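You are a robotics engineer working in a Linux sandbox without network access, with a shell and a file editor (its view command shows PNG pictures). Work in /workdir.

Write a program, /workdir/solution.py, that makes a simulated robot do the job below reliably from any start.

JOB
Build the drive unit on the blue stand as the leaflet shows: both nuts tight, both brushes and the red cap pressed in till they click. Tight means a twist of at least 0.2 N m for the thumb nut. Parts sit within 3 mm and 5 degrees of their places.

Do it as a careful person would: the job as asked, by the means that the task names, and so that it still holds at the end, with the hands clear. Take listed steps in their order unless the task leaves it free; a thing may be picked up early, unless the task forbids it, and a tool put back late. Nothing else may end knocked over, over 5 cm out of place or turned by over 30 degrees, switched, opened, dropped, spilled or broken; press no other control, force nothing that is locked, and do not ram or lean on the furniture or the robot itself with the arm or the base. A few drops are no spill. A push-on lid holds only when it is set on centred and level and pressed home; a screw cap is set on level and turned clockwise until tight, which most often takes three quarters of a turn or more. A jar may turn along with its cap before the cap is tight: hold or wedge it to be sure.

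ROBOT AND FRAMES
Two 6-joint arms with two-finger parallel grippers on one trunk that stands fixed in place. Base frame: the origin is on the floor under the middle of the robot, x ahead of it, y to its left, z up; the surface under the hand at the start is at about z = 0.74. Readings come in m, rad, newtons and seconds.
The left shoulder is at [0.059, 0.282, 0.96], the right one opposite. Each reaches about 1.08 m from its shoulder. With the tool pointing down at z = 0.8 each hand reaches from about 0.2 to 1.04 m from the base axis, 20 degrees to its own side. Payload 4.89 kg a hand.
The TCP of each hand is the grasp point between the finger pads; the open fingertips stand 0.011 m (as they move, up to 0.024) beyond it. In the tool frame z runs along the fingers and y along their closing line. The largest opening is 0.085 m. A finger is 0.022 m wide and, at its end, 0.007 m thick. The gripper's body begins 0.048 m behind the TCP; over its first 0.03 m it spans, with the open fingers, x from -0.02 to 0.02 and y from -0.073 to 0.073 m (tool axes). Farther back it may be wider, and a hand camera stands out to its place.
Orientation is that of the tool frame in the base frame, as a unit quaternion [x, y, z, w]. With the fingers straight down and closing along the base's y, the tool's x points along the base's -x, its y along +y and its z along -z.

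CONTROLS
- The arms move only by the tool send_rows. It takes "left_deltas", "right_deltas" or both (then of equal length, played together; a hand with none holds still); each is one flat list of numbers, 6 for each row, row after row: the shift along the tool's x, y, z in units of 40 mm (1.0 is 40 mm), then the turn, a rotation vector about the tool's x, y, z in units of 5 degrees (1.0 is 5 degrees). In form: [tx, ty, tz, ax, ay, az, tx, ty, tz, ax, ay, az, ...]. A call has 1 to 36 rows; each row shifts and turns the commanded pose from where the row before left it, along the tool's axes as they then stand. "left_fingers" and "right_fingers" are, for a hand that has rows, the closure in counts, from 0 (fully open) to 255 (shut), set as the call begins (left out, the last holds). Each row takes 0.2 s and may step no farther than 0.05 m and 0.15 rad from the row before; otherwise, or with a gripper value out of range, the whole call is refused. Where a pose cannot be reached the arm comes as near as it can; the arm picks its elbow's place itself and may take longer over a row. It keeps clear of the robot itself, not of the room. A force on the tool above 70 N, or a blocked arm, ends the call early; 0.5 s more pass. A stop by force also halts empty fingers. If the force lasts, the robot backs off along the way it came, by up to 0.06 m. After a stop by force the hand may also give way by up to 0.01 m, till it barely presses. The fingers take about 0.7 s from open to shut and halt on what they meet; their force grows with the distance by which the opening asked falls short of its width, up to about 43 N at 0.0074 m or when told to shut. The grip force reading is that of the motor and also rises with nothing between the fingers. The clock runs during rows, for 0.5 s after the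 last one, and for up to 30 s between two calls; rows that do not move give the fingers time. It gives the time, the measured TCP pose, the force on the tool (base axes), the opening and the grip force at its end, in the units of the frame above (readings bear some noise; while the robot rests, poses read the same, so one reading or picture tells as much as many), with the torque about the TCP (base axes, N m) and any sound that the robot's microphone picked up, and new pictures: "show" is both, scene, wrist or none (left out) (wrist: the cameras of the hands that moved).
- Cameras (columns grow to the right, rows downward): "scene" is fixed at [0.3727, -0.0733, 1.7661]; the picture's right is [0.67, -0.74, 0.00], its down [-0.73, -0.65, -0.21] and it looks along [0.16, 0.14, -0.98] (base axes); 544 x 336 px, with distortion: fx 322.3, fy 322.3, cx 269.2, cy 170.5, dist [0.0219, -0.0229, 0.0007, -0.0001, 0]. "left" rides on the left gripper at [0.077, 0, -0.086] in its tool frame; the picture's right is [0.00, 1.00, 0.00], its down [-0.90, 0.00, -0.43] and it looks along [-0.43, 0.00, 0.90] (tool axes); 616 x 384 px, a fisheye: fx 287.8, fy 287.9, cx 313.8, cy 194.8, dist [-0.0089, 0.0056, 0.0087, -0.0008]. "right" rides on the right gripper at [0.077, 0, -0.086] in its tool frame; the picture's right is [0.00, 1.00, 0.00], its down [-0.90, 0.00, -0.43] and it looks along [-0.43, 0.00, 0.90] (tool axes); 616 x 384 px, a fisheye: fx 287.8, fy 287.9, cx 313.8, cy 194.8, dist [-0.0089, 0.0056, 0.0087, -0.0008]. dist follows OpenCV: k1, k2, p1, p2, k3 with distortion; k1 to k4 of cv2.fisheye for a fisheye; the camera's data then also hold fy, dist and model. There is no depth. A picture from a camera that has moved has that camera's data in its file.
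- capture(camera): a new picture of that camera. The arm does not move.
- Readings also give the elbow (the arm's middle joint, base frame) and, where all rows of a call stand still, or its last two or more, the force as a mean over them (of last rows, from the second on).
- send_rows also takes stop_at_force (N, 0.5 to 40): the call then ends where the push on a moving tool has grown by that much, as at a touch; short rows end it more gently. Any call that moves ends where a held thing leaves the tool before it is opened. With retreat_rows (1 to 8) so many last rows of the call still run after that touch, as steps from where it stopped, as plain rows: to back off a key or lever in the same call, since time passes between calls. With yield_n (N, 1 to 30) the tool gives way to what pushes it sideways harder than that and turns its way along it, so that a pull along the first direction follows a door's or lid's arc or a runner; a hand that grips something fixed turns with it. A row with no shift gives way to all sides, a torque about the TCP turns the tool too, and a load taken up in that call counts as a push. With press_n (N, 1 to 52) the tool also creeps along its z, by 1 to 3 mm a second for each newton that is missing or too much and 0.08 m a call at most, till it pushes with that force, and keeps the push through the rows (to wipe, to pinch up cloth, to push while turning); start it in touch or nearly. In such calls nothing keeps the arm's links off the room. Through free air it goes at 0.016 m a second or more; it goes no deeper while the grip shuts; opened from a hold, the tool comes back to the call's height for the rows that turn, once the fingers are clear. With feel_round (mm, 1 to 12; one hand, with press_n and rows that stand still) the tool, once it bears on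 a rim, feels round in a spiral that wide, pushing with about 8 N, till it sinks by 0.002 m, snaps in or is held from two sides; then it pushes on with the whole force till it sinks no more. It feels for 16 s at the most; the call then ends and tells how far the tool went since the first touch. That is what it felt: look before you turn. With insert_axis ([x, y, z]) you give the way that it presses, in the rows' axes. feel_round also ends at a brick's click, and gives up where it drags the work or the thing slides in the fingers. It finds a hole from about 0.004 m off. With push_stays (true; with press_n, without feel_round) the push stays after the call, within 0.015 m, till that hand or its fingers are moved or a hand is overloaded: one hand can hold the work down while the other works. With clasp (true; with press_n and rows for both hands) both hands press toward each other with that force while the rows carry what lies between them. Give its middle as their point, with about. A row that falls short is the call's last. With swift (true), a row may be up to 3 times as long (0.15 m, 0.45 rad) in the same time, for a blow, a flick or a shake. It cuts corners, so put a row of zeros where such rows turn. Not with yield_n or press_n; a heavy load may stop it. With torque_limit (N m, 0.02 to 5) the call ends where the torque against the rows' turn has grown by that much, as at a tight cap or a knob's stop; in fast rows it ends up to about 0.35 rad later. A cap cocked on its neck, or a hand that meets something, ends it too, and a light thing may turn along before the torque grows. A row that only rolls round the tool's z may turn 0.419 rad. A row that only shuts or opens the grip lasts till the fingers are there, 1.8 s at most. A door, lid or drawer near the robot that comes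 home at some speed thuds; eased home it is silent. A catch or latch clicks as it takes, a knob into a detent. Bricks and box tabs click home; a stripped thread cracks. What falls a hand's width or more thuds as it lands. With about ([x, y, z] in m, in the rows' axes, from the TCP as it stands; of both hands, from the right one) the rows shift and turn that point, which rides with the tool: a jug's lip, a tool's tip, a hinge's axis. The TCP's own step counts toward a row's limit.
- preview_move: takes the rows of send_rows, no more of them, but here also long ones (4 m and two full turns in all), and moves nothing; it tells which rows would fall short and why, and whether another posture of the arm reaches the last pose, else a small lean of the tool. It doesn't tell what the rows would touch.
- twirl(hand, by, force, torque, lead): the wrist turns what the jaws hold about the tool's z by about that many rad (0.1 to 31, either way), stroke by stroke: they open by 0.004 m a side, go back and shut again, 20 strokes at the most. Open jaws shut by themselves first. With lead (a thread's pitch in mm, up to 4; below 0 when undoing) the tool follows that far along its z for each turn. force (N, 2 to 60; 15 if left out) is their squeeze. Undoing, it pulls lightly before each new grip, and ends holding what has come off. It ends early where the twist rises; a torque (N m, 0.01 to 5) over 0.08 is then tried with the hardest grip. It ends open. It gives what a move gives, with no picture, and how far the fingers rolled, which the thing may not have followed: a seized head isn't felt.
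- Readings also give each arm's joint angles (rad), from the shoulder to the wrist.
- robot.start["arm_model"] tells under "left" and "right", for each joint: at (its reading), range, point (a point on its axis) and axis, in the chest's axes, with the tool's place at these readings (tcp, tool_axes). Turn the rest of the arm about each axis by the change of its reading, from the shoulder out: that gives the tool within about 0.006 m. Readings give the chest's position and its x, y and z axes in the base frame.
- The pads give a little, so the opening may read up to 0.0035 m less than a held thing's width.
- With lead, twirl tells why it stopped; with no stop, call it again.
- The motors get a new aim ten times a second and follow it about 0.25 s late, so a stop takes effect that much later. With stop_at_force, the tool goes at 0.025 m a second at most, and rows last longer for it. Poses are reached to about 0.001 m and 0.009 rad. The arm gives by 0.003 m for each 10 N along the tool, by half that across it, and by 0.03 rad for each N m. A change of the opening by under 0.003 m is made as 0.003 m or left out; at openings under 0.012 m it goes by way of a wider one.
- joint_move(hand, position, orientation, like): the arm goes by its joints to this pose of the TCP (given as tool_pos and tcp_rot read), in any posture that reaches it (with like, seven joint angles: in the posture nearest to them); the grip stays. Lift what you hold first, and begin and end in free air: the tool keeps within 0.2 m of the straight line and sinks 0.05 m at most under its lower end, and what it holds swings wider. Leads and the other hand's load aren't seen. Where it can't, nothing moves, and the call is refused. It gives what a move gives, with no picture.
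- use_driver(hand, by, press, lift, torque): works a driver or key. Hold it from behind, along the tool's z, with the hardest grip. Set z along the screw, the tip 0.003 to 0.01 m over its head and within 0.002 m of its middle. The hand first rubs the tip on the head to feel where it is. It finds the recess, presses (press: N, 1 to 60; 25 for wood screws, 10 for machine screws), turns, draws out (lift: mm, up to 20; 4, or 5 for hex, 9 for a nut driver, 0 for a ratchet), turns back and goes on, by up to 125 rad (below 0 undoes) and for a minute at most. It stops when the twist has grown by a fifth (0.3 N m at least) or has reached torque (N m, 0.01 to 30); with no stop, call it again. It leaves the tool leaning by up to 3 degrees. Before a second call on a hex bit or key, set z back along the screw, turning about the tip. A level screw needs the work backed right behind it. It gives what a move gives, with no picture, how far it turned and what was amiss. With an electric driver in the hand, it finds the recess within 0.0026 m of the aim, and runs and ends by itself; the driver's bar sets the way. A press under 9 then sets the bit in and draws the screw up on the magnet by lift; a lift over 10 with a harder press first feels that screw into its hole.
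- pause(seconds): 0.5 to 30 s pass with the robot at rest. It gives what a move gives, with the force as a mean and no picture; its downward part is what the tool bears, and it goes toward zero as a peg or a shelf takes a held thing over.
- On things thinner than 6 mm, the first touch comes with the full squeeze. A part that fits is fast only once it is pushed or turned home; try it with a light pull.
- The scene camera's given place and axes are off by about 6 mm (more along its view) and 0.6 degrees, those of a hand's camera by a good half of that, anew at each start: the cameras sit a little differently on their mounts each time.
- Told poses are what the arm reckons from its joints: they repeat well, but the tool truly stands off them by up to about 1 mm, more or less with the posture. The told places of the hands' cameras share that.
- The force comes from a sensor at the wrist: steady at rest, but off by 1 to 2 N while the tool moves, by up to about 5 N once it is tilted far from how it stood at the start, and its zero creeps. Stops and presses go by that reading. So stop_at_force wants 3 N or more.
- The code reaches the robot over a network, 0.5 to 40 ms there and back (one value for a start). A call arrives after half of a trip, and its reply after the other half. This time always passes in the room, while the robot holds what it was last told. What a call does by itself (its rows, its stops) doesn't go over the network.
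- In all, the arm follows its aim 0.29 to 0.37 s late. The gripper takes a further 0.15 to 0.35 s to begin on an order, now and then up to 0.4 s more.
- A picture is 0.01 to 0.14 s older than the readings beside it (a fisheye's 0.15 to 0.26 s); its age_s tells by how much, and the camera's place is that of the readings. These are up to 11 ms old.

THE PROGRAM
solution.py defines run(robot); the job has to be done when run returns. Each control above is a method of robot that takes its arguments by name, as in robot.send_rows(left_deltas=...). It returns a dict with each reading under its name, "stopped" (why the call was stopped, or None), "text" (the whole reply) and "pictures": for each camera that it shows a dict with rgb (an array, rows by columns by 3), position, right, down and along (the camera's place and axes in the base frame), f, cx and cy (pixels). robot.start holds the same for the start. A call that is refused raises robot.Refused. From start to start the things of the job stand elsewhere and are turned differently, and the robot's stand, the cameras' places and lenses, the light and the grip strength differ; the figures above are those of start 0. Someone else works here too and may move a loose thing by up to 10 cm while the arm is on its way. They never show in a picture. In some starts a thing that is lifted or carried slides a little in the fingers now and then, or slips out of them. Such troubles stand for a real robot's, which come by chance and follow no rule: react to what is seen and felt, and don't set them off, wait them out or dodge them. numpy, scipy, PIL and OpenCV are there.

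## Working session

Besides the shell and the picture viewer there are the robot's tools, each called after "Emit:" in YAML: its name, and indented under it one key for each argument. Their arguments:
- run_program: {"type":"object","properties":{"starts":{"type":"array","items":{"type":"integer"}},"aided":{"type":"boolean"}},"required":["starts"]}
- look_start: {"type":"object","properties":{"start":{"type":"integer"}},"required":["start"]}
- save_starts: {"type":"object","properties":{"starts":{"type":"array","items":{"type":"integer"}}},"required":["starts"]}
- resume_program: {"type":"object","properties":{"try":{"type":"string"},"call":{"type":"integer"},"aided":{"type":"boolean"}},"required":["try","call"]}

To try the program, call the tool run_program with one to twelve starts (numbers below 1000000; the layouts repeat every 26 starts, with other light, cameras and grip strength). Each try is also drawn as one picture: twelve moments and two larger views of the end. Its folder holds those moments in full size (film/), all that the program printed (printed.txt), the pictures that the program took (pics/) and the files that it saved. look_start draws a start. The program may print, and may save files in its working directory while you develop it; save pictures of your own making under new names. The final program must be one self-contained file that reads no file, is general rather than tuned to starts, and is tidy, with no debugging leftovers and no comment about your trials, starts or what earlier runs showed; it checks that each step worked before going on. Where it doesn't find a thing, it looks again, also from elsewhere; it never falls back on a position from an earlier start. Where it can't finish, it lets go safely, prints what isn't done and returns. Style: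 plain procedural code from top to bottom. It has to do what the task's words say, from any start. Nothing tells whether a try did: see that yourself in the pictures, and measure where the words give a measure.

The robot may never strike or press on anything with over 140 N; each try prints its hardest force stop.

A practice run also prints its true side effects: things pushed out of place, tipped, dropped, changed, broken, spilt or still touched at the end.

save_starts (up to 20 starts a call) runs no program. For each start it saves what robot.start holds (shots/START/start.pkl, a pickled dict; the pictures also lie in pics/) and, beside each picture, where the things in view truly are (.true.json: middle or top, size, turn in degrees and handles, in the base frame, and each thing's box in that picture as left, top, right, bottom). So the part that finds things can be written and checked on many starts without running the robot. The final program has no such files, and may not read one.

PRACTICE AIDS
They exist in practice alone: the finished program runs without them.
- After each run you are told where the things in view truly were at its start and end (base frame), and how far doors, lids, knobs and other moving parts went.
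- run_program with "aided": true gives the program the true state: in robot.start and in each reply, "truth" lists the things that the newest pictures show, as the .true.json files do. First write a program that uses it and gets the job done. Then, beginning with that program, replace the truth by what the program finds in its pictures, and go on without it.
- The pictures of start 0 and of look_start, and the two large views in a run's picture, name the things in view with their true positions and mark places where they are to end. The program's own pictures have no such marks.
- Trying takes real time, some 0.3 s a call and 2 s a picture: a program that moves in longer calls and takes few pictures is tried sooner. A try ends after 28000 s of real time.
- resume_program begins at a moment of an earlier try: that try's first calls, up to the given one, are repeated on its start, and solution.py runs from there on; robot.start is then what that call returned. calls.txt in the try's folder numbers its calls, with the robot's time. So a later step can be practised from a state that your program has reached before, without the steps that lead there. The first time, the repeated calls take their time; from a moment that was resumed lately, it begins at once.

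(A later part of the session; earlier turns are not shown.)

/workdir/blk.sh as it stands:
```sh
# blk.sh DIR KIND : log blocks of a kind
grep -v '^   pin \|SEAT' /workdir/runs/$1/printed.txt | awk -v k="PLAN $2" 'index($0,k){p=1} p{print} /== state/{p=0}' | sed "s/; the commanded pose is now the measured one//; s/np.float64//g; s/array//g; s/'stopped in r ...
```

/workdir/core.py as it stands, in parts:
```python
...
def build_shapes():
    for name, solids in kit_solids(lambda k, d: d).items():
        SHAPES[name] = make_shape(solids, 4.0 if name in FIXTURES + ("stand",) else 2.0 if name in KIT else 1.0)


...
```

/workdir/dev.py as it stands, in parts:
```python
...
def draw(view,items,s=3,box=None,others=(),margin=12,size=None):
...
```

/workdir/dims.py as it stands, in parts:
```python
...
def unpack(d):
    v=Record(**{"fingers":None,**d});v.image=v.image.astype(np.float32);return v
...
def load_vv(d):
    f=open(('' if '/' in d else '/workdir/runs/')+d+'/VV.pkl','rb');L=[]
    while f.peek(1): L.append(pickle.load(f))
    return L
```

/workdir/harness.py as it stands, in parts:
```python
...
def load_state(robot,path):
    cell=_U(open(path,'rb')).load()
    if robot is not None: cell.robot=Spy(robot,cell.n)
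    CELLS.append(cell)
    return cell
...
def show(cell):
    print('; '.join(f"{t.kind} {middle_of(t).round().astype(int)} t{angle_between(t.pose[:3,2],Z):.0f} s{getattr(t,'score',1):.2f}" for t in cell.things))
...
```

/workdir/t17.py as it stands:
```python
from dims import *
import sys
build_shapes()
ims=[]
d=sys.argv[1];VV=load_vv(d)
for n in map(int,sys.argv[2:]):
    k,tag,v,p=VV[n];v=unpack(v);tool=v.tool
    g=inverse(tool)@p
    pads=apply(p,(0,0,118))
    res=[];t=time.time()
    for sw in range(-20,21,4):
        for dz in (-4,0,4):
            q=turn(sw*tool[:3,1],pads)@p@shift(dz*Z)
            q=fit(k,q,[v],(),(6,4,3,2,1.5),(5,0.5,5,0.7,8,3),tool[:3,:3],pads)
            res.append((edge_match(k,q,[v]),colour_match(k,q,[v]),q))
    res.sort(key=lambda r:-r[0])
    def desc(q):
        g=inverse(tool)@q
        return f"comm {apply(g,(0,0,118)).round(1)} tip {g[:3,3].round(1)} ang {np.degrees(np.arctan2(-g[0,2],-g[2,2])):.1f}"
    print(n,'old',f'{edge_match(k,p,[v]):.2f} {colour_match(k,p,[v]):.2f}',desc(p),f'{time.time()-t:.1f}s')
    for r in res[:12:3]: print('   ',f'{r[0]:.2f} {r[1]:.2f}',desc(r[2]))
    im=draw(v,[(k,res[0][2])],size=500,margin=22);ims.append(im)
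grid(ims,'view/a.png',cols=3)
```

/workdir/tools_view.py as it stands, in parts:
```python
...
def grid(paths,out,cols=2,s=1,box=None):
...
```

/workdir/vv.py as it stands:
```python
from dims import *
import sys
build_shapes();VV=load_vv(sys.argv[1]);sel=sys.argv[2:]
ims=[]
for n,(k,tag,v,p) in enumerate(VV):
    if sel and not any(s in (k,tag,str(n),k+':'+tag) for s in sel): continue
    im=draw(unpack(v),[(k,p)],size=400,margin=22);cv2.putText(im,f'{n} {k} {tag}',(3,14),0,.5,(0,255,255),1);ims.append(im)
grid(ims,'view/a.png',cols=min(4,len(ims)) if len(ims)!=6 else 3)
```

```bash
cd /workdir; python3 t17.py 028_start45 26 28; cp view/a.png view/b.png; python3 vv.py runs/028_start45 24 25 40 41 44 45; sh blk.sh 027_start45 armature 150 | sed -n 12,50p
```

```text
26 old 0.49 0.54 comm [ 0.5  0.4 18.3] tip [ -0.8   0.3 136.3] ang -0.6 0.9s
    0.51 0.51 comm [ 1.4  0.5 16.3] tip [ -0.1   0.3 134.3] ang -0.7
    0.49 0.46 comm [ 2.5  0.5 14.7] tip [ -6.5  -0.1 132.4] ang -4.4
    0.49 0.53 comm [ 0.4  0.5 18.4] tip [ -0.6   0.4 136.4] ang -0.5
    0.48 0.45 comm [ 0.6  0.5 17.1] tip [  9.5   0.6 134.7] ang 4.3
28 old 0.51 0.41 comm [ 0.5  0.5 18.3] tip [ -0.8   0.4 136.3] ang -0.6 1.0s
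    0.54 0.31 comm [ 7.1  0.5 16.6] tip [ 48.6  -1.  127. ] ang 20.6
    0.51 0.35 comm [ 1.5  0.5 16. ] tip [  0.2   0.5 134. ] ang -0.7
    0.49 0.38 comm [ 0.1  0.7 20.1] tip [ -8.5   0.8 137.7] ang -4.2
    0.48 0.21 comm [ 4.7  0.8 21.2] tip [ 30.3   0.9 136.4] ang 12.5
 PLAN armature right 90 39.30 [1.5 0.31 0.08] False
 closely [0.09 0.15 0.55] 0.68 0.67 #34
 grasp F[ 0.3 -0.7 -0.3] Tz-0.03 o39.3 
 inhand [-0.05 0.3 0. ] [-0. -0. 0.2] -1 0.68 0.68 #35
 down [ 0.06 0.05 -0.02] F[ 0. -0.1 -5.2] Tz0.01 o39.3 [F]
 PLAN armature right 60 23.60 [3.65 1.09 2.52] True
 closely [-0.73 0.73 0.07] 0.74 0.68 #36
 grasp F[ 1.7 0.6 -0.1] Tz-0.02 o23.5 
 inhand [8.97 0.03 7.89] [ 0.14 39.41 0.6 ] -13 0.37 0.10 #37
 inhand [8.97 0.03 7.89] [ 0.14 39.41 0.6 ] -13 0.37 0.10 #38
 inhand [-0.01 -0.02 -0. ] [ 0. -0. 0.] -1 0.50 0.50 #39
 inhand [ 1.88 -0.24 -2.68] [-0.05 3.7 0.14] -5 0.53 0.48 #41
 before [-0.44 -0.31 52.84]
 advanced [-0.34 -0.31 51.84] 0 F[-0.4 -0.3 -3.4] Tz-0.02 o23.5 [F]
 inhand [-0.01 -0.01 -0. ] [-0. 0. 0.] -1 0.53 0.53 #43
 before [-0.74 -0.34 54.04]
 advanced [-1.96 -0.55 50. ] 0 F[-0.7 -0.7 -5.9] Tz-0.01 o23.5 [F]
 felt [-3.03 -0.84 2.92] F[ 0.1 0.3 -3.6] Tz0.00 o23.5 [' [-0.0006, -0.0003, -0.0273]', 'stopped in row 3 (right hand): it sank and bears again, or is
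 inhand [-0.01 0.05 -0. ] [ 0. 0. -0.] -1 0.59 0.59 #45
 before [-2.32 -0.97 5.18]
 advanced [-2.35 -0.77 2.9 ] 0 F[-3.6 -1. -5.7] Tz0.00 o23.5 [F]
 inhand [0.01 0.02 0. ] [0. 0. 0.] -1 0.55 0.55 #47
 before [-2.36 -0.84 5.3 ]
 advanced [-2.16 -0.67 3. ] 0 F[-2.8 -1. -4.1] Tz0.00 o23.5 [F]
 felt [-1.91 1.69 3. ] F[-0.4 1.4 1.6] Tz-0.02 o23.5 [' [-0.0028, -0.0007, 0.0001]']
 inhand [0.03 0.08 0.01] [0. 0. 0.] -1 0.52 0.52 #49
Setback: the armature would not go in
== state 311: armature 1241s cpu135 clock626
 PLAN armature right 60 23.60 [3.65 1.09 2.52] True
 closely [-0.87 0.73 0.19] 0.74 0.66 #51
 grasp F[ 1.9 0.7 -0.4] Tz0.02 o23.5 
 inhand [10.14 0.26 7.17] [-0.02 43.66 -0.03] -12 0.59 0.12 #52
 inhand [10.14 0.26 7.17] [-0.02 43.66 -0.03] -12 0.59 0.12 #53
 inhand [-0.05 0.09 -0.02] [0.01 0. 0. ] -1 0.69 0.69 #54
 inhand [-0.05 0.05 -0.01] [-0. 0. -0.] -1 0.65 0.65 #56
 before [ 0.2 -1.05 52.22]
 advanced [ 0.36 -0.41 1.52] 0.00 F[-0.8 0.5 -3.7] Tz0.00 o23.5 [F]
== state 336: armature (([ 1.27, -0.37, 0.25]), 0) 1328s cpu143 clock674
```

View /workdir/view/b.png

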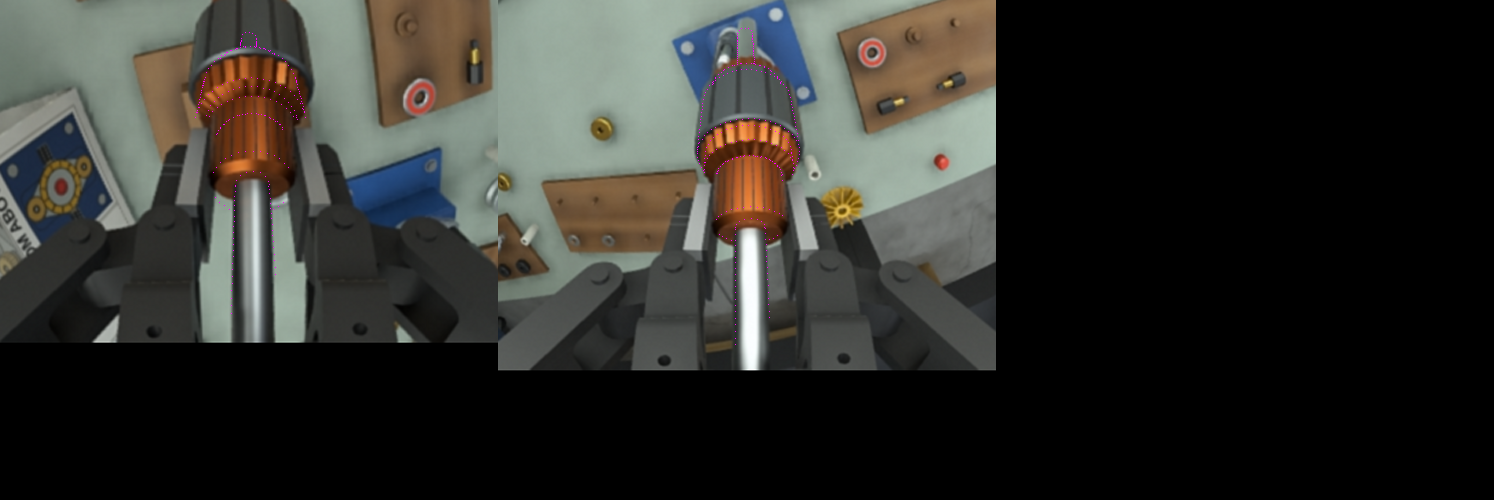

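View /workdir/view/a.png

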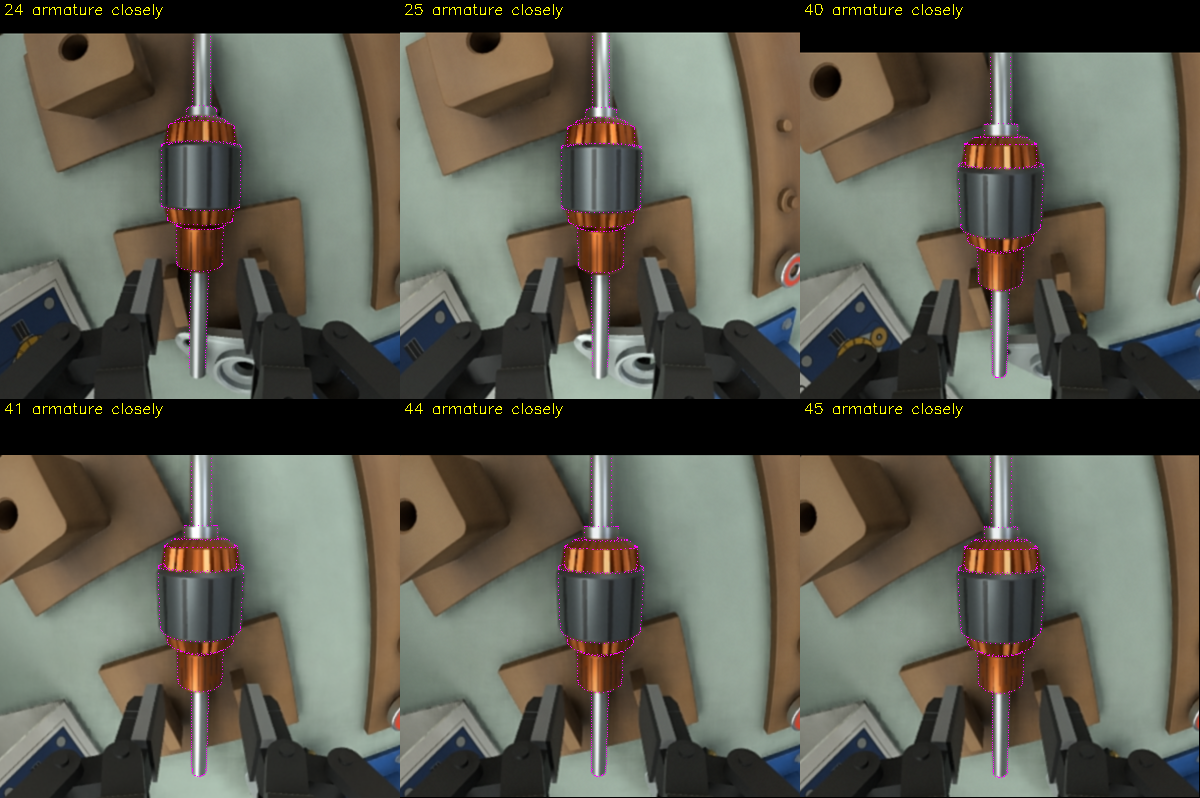

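```bash
cd /workdir; cat > t18.py <<'E'
from dims import *
exec(open('/workdir/harness.py').read())
build_shapes()
cell=load_state(None,'runs/028_start45/state_445.pkl');show(cell)
VV=load_vv('028_start45')
ims=[]
for n in (41,40):
    v=unpack(VV[n][2]);ims.append(draw(v,[(t.kind,t.pose) for t in cell.things if t.kind in ('cradle','post')],s=2.6,box=(150,0,450,330)))
grid(ims,'view/a.png',cols=2)
E
python3 t18.py; cat /tmp/t12.txt; cat t12.py
```

```text
stand [615  50 763] t0 s1.00; board [499 259 744] t0 s0.93; board [ 564 -154  744] t0 s0.90; post [ 765 -234  771] t0 s0.82; cradle [ 732 -106  755] t0 s0.76; field [615  50 830] t0 s0.72; bracket [722 -50 763] t22 s0.77; shield [615  50 843] t0 s0.81; fan [417   0 746] t0 s0.83; pulley [474  78 749] t0 s0.83; bearing [615  50 793] t0 s0.78; bearing [594 -72 760] t0 s0.78; brush [533 -85 756] t90 s0.81; brush [ 534 -159  756] t90 s0.77; cap [ 431 -140  747] t0 s0.87; nut [615 220 748] t0 s0.88; nut [604 408 748] t0 s0.91; collar [ 423 -280  747] t0 s0.91; washer [479 293 758] t0 s0.94; washer [492 345 758] t0 s0.94; long sleeve [654  50 863] t0 s0.74; short sleeve [654  50 802] t0 s0.72; short sleeve [576  50 802] t0 s0.91; armature [ 727 -168  760] t89 s0.70
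0 48s [] [] []
1 42s [] [] []
2 38s [] [] []
3 41s [] [] ['cradle 0.56']
4 39s ['short sleeve@[630. 132.] d1 a13 s0.88 true0.65'] [] []
5 49s [] [] ['cradle 0.56']
6 46s ['collar@[ 670. -188.] d1 a89 s0.74 true0.63'] [] []
7 50s [] [] ['short sleeve 0.59']
8 46s [] [] ['bearing 0.57']
9 57s [] [] ['shield 0.57']
10 45s ['bracket@[613. -75.] d1 a13 s0.76 true0.62'] [] []
11 49s [] [] []
12 40s [] [] []
13 45s [] [] []
14 54s [] [] ['cradle 0.55']
15 45s ['bracket@[715.   4.] d2 a16 s0.75 true0.56'] [] []
16 45s [] [] []
17 47s [] [] []
19 37s [] [] []
20 33s [] [] []
21 37s ['long sleeve@[706. 251.] d1 a25 s0.85 true0.48'] [] []
22 47s ['collar@[ 586. -129.] d2 a16 s0.74 true0.77'] [] ['armature 0.55', 'brush 0.60', 'short sleeve 0.56']
23 39s [] [] []
from dims import *
import sys
build_shapes()
for i in map(int,sys.argv[1:]):
    V,T=survey(i);cell=load_state(None,'s20_78.pkl');cell.stand=Record(kind='stand',pose=T[0][1],state='fixed');cell.things=[cell.stand];core.survey_views=lambda c:V;core.LOG.clear();t=time.time()
    core.survey(cell);out=[];F=cell.things
    for k,p,m in T[1:]:
        c=apply(p,SHAPES[k].middle);f=min([f for f in F if f.kind==k],key=lambda f:norm(middle_of(f)-c),default=None)
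        if f is None: out.append(f'MISS {k}');continue
        d=norm(middle_of(f)-c);a=angle_between(p[:3,2],f.pose[:3,2])
        if k not in('nut','armature','fan','bracket'): a=min(a,180-a)
        if d>3.5 or a>12: out.append(f'{k}@{c[:2].round()} d{d:.0f} a{a:.0f} s{f.score:.2f} true{likeness(k,p,best_views(V,c,4)):.2f}')
    print(i,f'{time.time()-t:.0f}s',out,missing(cell,KIT),[f'{f.kind} {f.score:.2f}' for f in F[1:] if f.score<0.6],flush=True)
    cell.robot=None;cell.n=0;_P=globals().get('_P') or __import__('dims')._P;_P(open(f'cells/{i}.pkl','wb')).dump(cell)
```

View /workdir/view/a.png

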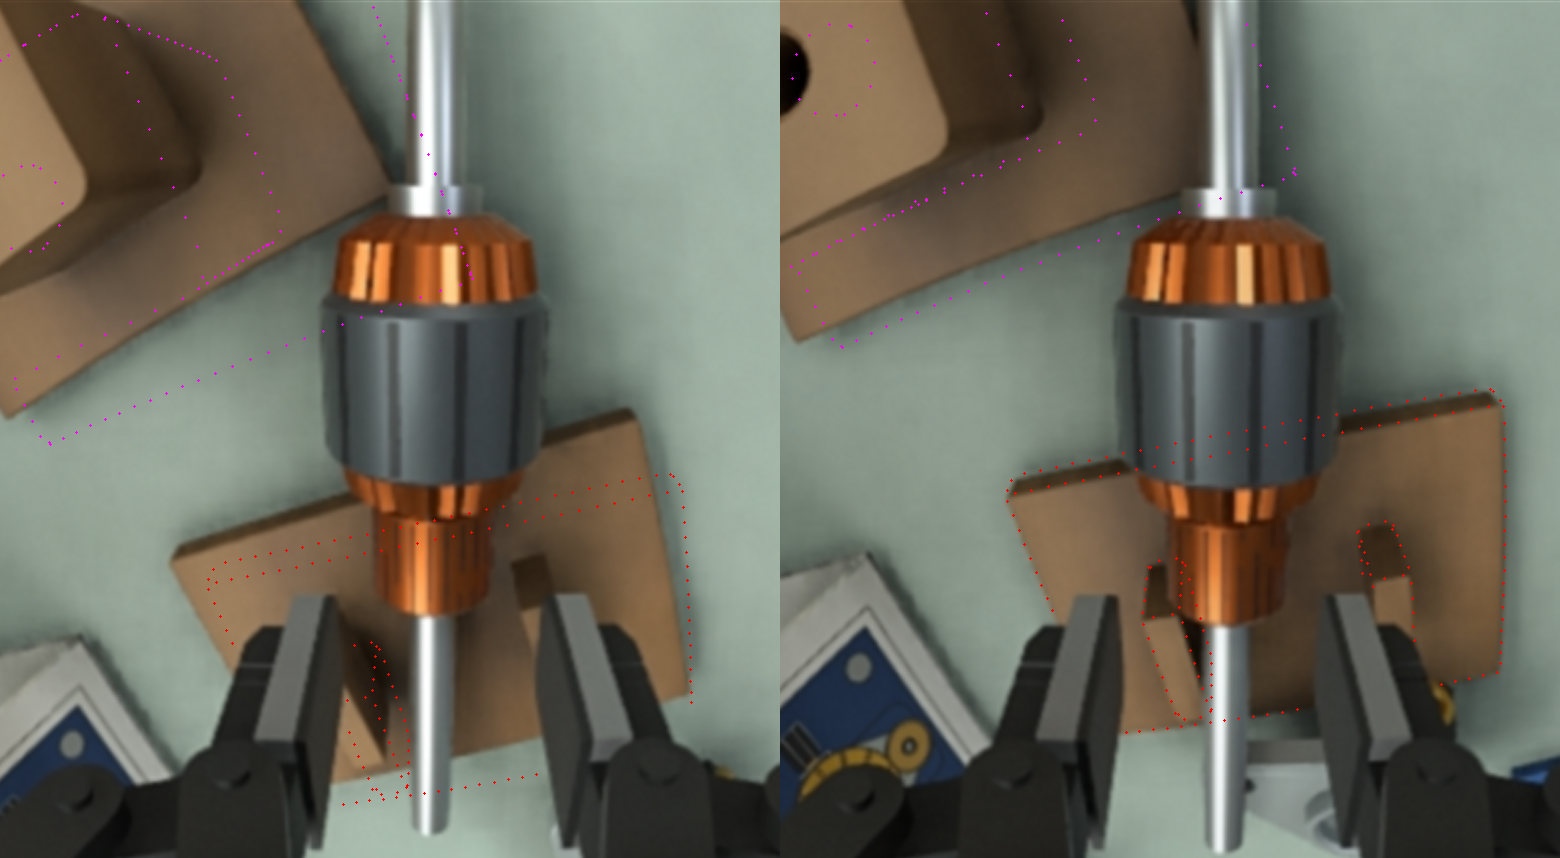

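```bash
cd /workdir; for d in runs/02[678]_start*; do awk -v d=$d '/PLAN/{p=$2" "$4} /left the tool|slipped out/ && !/chaos/ && /Setback/{print d, p, $0; getline; print "      ", $0; getline; print "      ", $0}' $d/printed.txt | cut -c1-170; done; cat ed.py; sed -n '/^def survey/,/^def load_vv/p' dims.py | head -30; cat t11.py; ls runs/028_start27/pics | head -5; ls runs/028_start27/pics | wc -l; cat runs/028_start27/printed.txt | cut -c1-150 | head -20
```

```text
runs/026_start14 armature 90 Setback: the right arm was stopped: stopped in row 9 (right hand): the held thing left the tool; the commanded pose is now the measured one
       == state 104: shield  461s
          search armature [(array([688.,  -2., 759.]), np.float64(0.69), 92)]
runs/026_start4 long left Setback: the right arm was stopped: stopped in row 33 (right hand): the held thing left the tool; the commanded pose is now the measured one
       == state 222: long sleeve  917s
          search armature []
runs/026_start7 shield 0 Setback: the left arm was stopped: stopped in row 5 (left hand): the held thing left the tool; the commanded pose is now the measured one
       == state 90: shield  450s
          search shield [(array([784., 262., 803.]), np.float64(0.81), 0)]
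runs/026_start7 armature -75 Setback: the left arm was stopped: stopped in row 29 (left hand): the held thing left the tool; the commanded pose is now the measured one
       == state 249: armature  990s
          search armature [(array([713., 270., 759.]), np.float64(0.7), 89)]
runs/026_start7 washer 0 Setback: the left arm was stopped: stopped in row 10 (left hand): the held thing left the tool; the commanded pose is now the measured one
       == state 367: washer  1365s
          search washer [(array([659., 189., 747.]), np.float64(0.69), 0)]
runs/027_start45 armature -90 Setback: the right arm was stopped: stopped in row 11 (right hand): the held thing left the tool; the commanded pose is now the measured one
          account [ 733.73 -151.12  858.9 ] False False 0
          search armature [(array([ 702., -151.,  760.]), np.float64(0.73), 87)]
runs/028_start30 washer 0 Setback: the left arm was stopped: stopped in row 4 (left hand): the held thing left the tool; the commanded pose is now the measured one
          account [505.42 204.44 773.7 ] False False 0
          search washer [(array([506., 204., 750.]), np.float64(0.88), 0)]
runs/028_start45 armature -90 Setback: the right arm was stopped: stopped in row 12 (right hand): the held thing left the tool; the commanded pose is now the measured one
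          account [ 735.16 -148.35  868.26] False False 0
          search armature [(array([ 727., -168.,  760.]), np.float64(0.7), 89)]
import re
def sub(f,a,b,n=1):
    f=f if isinstance(f,str) and ('/' in f or f.endswith('.py')) else __import__('glob').glob(f'/workdir/src/{f}_*')[0]
    s=open(f).read();assert a in s,(f,a);open(f,'w').write(s.replace(a,b) if n==0 else s.replace(a,b,n))
def put(f,code):
    "replace (or append) the top-level functions in code"
    f=f if isinstance(f,str) and ('/' in f or f.endswith('.py')) else __import__('glob').glob(f'/workdir/src/{f}_*')[0]
    s=open(f).read()
    for block in re.split(r'\n\n\n(?=def |@)',code.strip()):
        name=re.search(r'def (\w+)\(',block).group(1)
        m=re.search(r'^(@[^\n]*\n)?def '+name+r'\(.*?(?=\n\n\n|\n*\Z)',s,re.S|re.M)
        s=s[:m.start()]+block+s[m.end():] if m else s.rstrip('\n')+'\n\n\n'+block+'\n\n\n'
    open(f,'w').write(s)
def cut(f,name):
    f=__import__('glob').glob(f'/workdir/src/{f}_*')[0];s=open(f).read()
    m=re.search(r'^(@[^\n]*\n)?def '+name+r'\(.*?(\n\n\n|\Z)',s,re.S|re.M);open(f,'w').write(s[:m.start()]+s[m.end():])
def survey(i):
    M,T,D=pickle.load(open('/workdir/cache.pkl','rb'))[i];V=raw_views(i,M)[:24]
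    for v,d in zip(V,D): v.pose=shift(d)@v.pose
    return V,T
exec(open('/workdir/harness.py').read())
def offline_survey(d):
    cell=load_state(None,sorted(glob.glob(d+'/state_*.pkl'),key=lambda s:int(s.split('_')[-1][:-4]))[0]);V=[unpack(v) for v in pickle.load(open(d+'/V.pkl','rb'))]
    cell.things=[cell.stand];core.survey_views=lambda c:V;keep={};nc=core.note_clutter;core.LOG.clear()
    def spy(cell,volume,*a): keep['v']=volume;nc(cell,volume,*a)
    core.note_clutter=spy;core.survey(cell);core.note_clutter=nc
    return cell,V,keep['v']
def map_image(cell,vol):
    im=np.einsum('kij,kc->ijc',vol.cells[:9,0]/255,COL)*(0.45+0.55*cell.area.allowed[...,None])
    im=cv2.resize(im.astype(np.uint8),None,fx=2,fy=2)
    for p in cell.clutter:
        q=(p[:2]-vol.places[0,0]).astype(int)
        if 0<=q[0]<im.shape[0] and 0<=q[1]<im.shape[1]: im[q[0],q[1]]=(255,255,0)
    for t in cell.things:
        q=(middle_of(t)[:2]-vol.places[0,0]).astype(int);cv2.circle(im,(int(q[1]),int(q[0])),4,(255,0,255),-1)
    return im[::-1,::-1]
def load_vv(d):
from dims import *
import sys
build_shapes();base=load_state(None,'s20_78.pkl')
for i in map(int,sys.argv[1:]):
    cell=load_state(None,f'cells/{i}.pkl');out=[];t=time.time();cell.steps=leaflet_steps(cell);cell.set_aside=[]
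    for th in [x for x in cell.things if hemmed_in(cell,x)]:
        p=plan_aside(cell,th);out.append(f'CLEAR {th.kind} {(middle_of(th)-cell.stand.pose[:3,3])[:2].round()} '+(f'p{p.grip.pitch} w{p.grip.width:.0f} c{p.costs[1]:.1f}' if p else 'FAIL'))
        if p: th.pose=p.target
    for step in cell.steps:
      for seat in step:
        for n in range(4):
            parts=[x for x in cell.things if x.kind==seat.kind and x.state=='loose']
            if not parts: out.append(f'NO {seat.kind}');break
            th=min(parts,key=lambda part:(len(lying_on(cell,part)),-part.score))
            try: p=next_move(cell,th,seat)
            except Setback as e: out.append(f'FAIL {seat.kind} {middle_of(th).round()}');th.pose=seat.poses[0];th.state='fixed';break
            if p.seat is not seat or p.costs[1]>2.9 or p.costs[2]>3.9 or abs(p.grip.pitch)>45 and seat.kind not in('brush','armature'):
                out.append(f"{'' if p.seat is seat else 'ASIDE('+seat.kind+') '}{p.thing.kind} {p.hand.name[0]} p{p.grip.pitch} w{p.grip.width:.0f} lean{angle_between(p.pick[:3,2],-Z):.0f} c{p.costs[1]:.1f}/{p.costs[2]:.1f}")
            p.thing.pose=p.target;cell.set_aside.append(p.thing)
            if p.seat is seat: p.thing.state='fixed';break
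    print(i,f'{time.time()-t:.0f}s','; '.join(out),flush=True)
000_left.json
000_left.png
000_right.json
000_right.png
000_scene.json
434
   PLAN shield left 0 5.70 [0.65 0.12 0.15] True
   closely [ 0.81 -0.38 -0.  ] 0.78 0.74 #0
   grasp  F[ 0.6 -0.3  0.1] Tz0.01 o5.6 
CHAOS drop shield [-39.   0. 175.]
Setback: the left arm was stopped: the held thing left the tool (chaos)
   account [615.18  49.7  860.29] True False 0.04
   search shield []
   truth shield [(array([634., 186., 759.]), 99)]
== state 109: shield  497s cpu98 clock226
Setback: no shield could be taken up
== state 162: shield  675s cpu140 clock326
Setback: no shield could be taken up
== state 216: shield  855s cpu181 clock428
Setback: no shield could be taken up
== state 270: shield  1028s cpu221 clock530
Setback: no shield could be taken up
== state 324: shield  1201s cpu259 clock632
Setback: no shield could be taken up
== state 378: shield  1371s cpu297 clock734
Setback: no shield could be taken up
```

```bash
cd /workdir; python3 - <<'E'
import re,glob,collections,numpy as np
S=collections.defaultdict(list)
for f in glob.glob('runs/02[78]_start*/printed.txt'):
    k=None;ph=0
    for l in open(f):
        m=re.match(r'\s*PLAN (\w+( sleeve)?)',l)
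        if m: k=m.group(1);ph=0
        if 'advanced' in l: ph=1
        m=re.search(r'inhand .*\] (-\d+) (\S+) (\S+) #(\d+)',l)
        if m: S[k,ph].append((float(m.group(2)),m.group(1)!='-1'))
for k in sorted(S): print(k,' '.join(f'{s:.2f}{"*" if mv else ""}' for s,mv in sorted(S[k])[:14]),len(S[k]),np.median([s for s,_ in S[k]]))
E
```

```text
Traceback (most recent call last):
  File "<stdin>", line 11, in <module>
TypeError: '<' not supported between instances of 'str' and 'NoneType'
```

```bash
cd /workdir; cat > st1.py <<'E'
import re,glob,collections,numpy as np,sys
S=collections.defaultdict(list)
for f in glob.glob(f'runs/{sys.argv[1]}_start*/printed.txt'):
    k='';ph=0
    for l in open(f):
        m=re.match(r'\s*PLAN (\w+( sleeve)?)',l)
        if m: k=m.group(1);ph=0
        if 'advanced' in l: ph=1
        m=re.search(r'inhand .*\] (-\d+) (\S+) (\S+) #(\d+)',l)
        if m: S[k,ph].append((float(m.group(2)),m.group(1)!='-1'))
for k in sorted(S): print(k,' '.join(f'{s:.2f}{"*" if mv else ""}' for s,mv in sorted(S[k])[:14]),len(S[k]),np.median([s for s,_ in S[k]]).round(2))
E
python3 st1.py '02[78]'
```

```text
('', 0) 0.63 0.71* 0.85* 3 0.71
('armature', 0) 0.33 0.34* 0.35* 0.36* 0.36* 0.37* 0.37* 0.38 0.38 0.39 0.41* 0.43* 0.44 0.44 41 0.46
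('armature', 1) 0.32* 0.35* 0.42* 0.44 0.44 0.44* 0.48 0.49* 0.51* 0.52 0.53 0.55 0.56* 0.59 14 0.48
('bearing', 0) 0.57* 0.58 0.60 0.60 0.60* 0.61* 0.63* 0.65* 0.66* 0.73* 0.74 0.74 0.79 0.83 14 0.64
('bracket', 0) 0.41* 0.42* 0.46* 0.51* 0.67 0.70 6 0.48
('brush', 0) 0.44* 0.48 0.48* 0.51* 0.51* 0.53* 0.54* 0.57* 0.67* 0.73 0.76 0.76 0.77 13 0.54
('brush', 1) 0.55 0.55 0.56* 3 0.55
('cap', 0) 0.78* 0.81* 0.83* 0.84 0.84* 0.84* 6 0.84
('collar', 0) 0.49 0.57 0.62* 0.67* 0.69* 0.72 0.73* 7 0.67
('collar', 1) 0.72* 0.73* 2 0.72
('fan', 0) 0.68* 0.70* 0.73* 0.77* 0.77* 0.81* 6 0.75
('field', 0) 0.28* 0.57 0.57* 0.58* 0.58* 0.59* 0.63* 0.63* 8 0.58
('field', 1) 0.54* 1 0.54
('long sleeve', 0) -0.06 0.26* 0.34 0.37 0.39 0.40 0.41* 0.42* 0.43* 0.46* 0.51 0.53 0.56 13 0.41
('long sleeve', 1) 0.50* 0.57 2 0.53
('nut', 0) 0.40 0.61* 0.62 0.66 0.66 0.68 0.69 0.69* 0.71 0.71 0.80 0.81* 0.83 0.83* 14 0.69
('nut', 1) 0.55 0.73* 0.83 3 0.73
('pulley', 0) 0.55 0.58 0.58* 0.59 0.60 0.60 6 0.58
('shield', 0) 0.54* 0.58 0.67 0.70* 0.75 0.75* 0.76 0.76 0.76 0.78 10 0.75
('short sleeve', 0) 0.52* 0.58* 0.60 0.62 0.65* 0.67* 0.68 0.68* 0.69 0.70 0.70* 0.76* 0.76* 0.77* 16 0.68
('short sleeve', 1) 0.70 0.75 0.75* 0.75* 0.76 0.77 0.77* 0.78 0.79 9 0.76
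('washer', 0) 0.46 0.49 0.61* 0.61* 0.65* 0.67 0.68 0.68 0.71* 0.75 0.80* 0.82 12 0.68
('washer', 1) 0.04* 0.06 0.08* 0.22* 0.37 0.42* 0.42* 0.44* 0.46* 9 0.37
```

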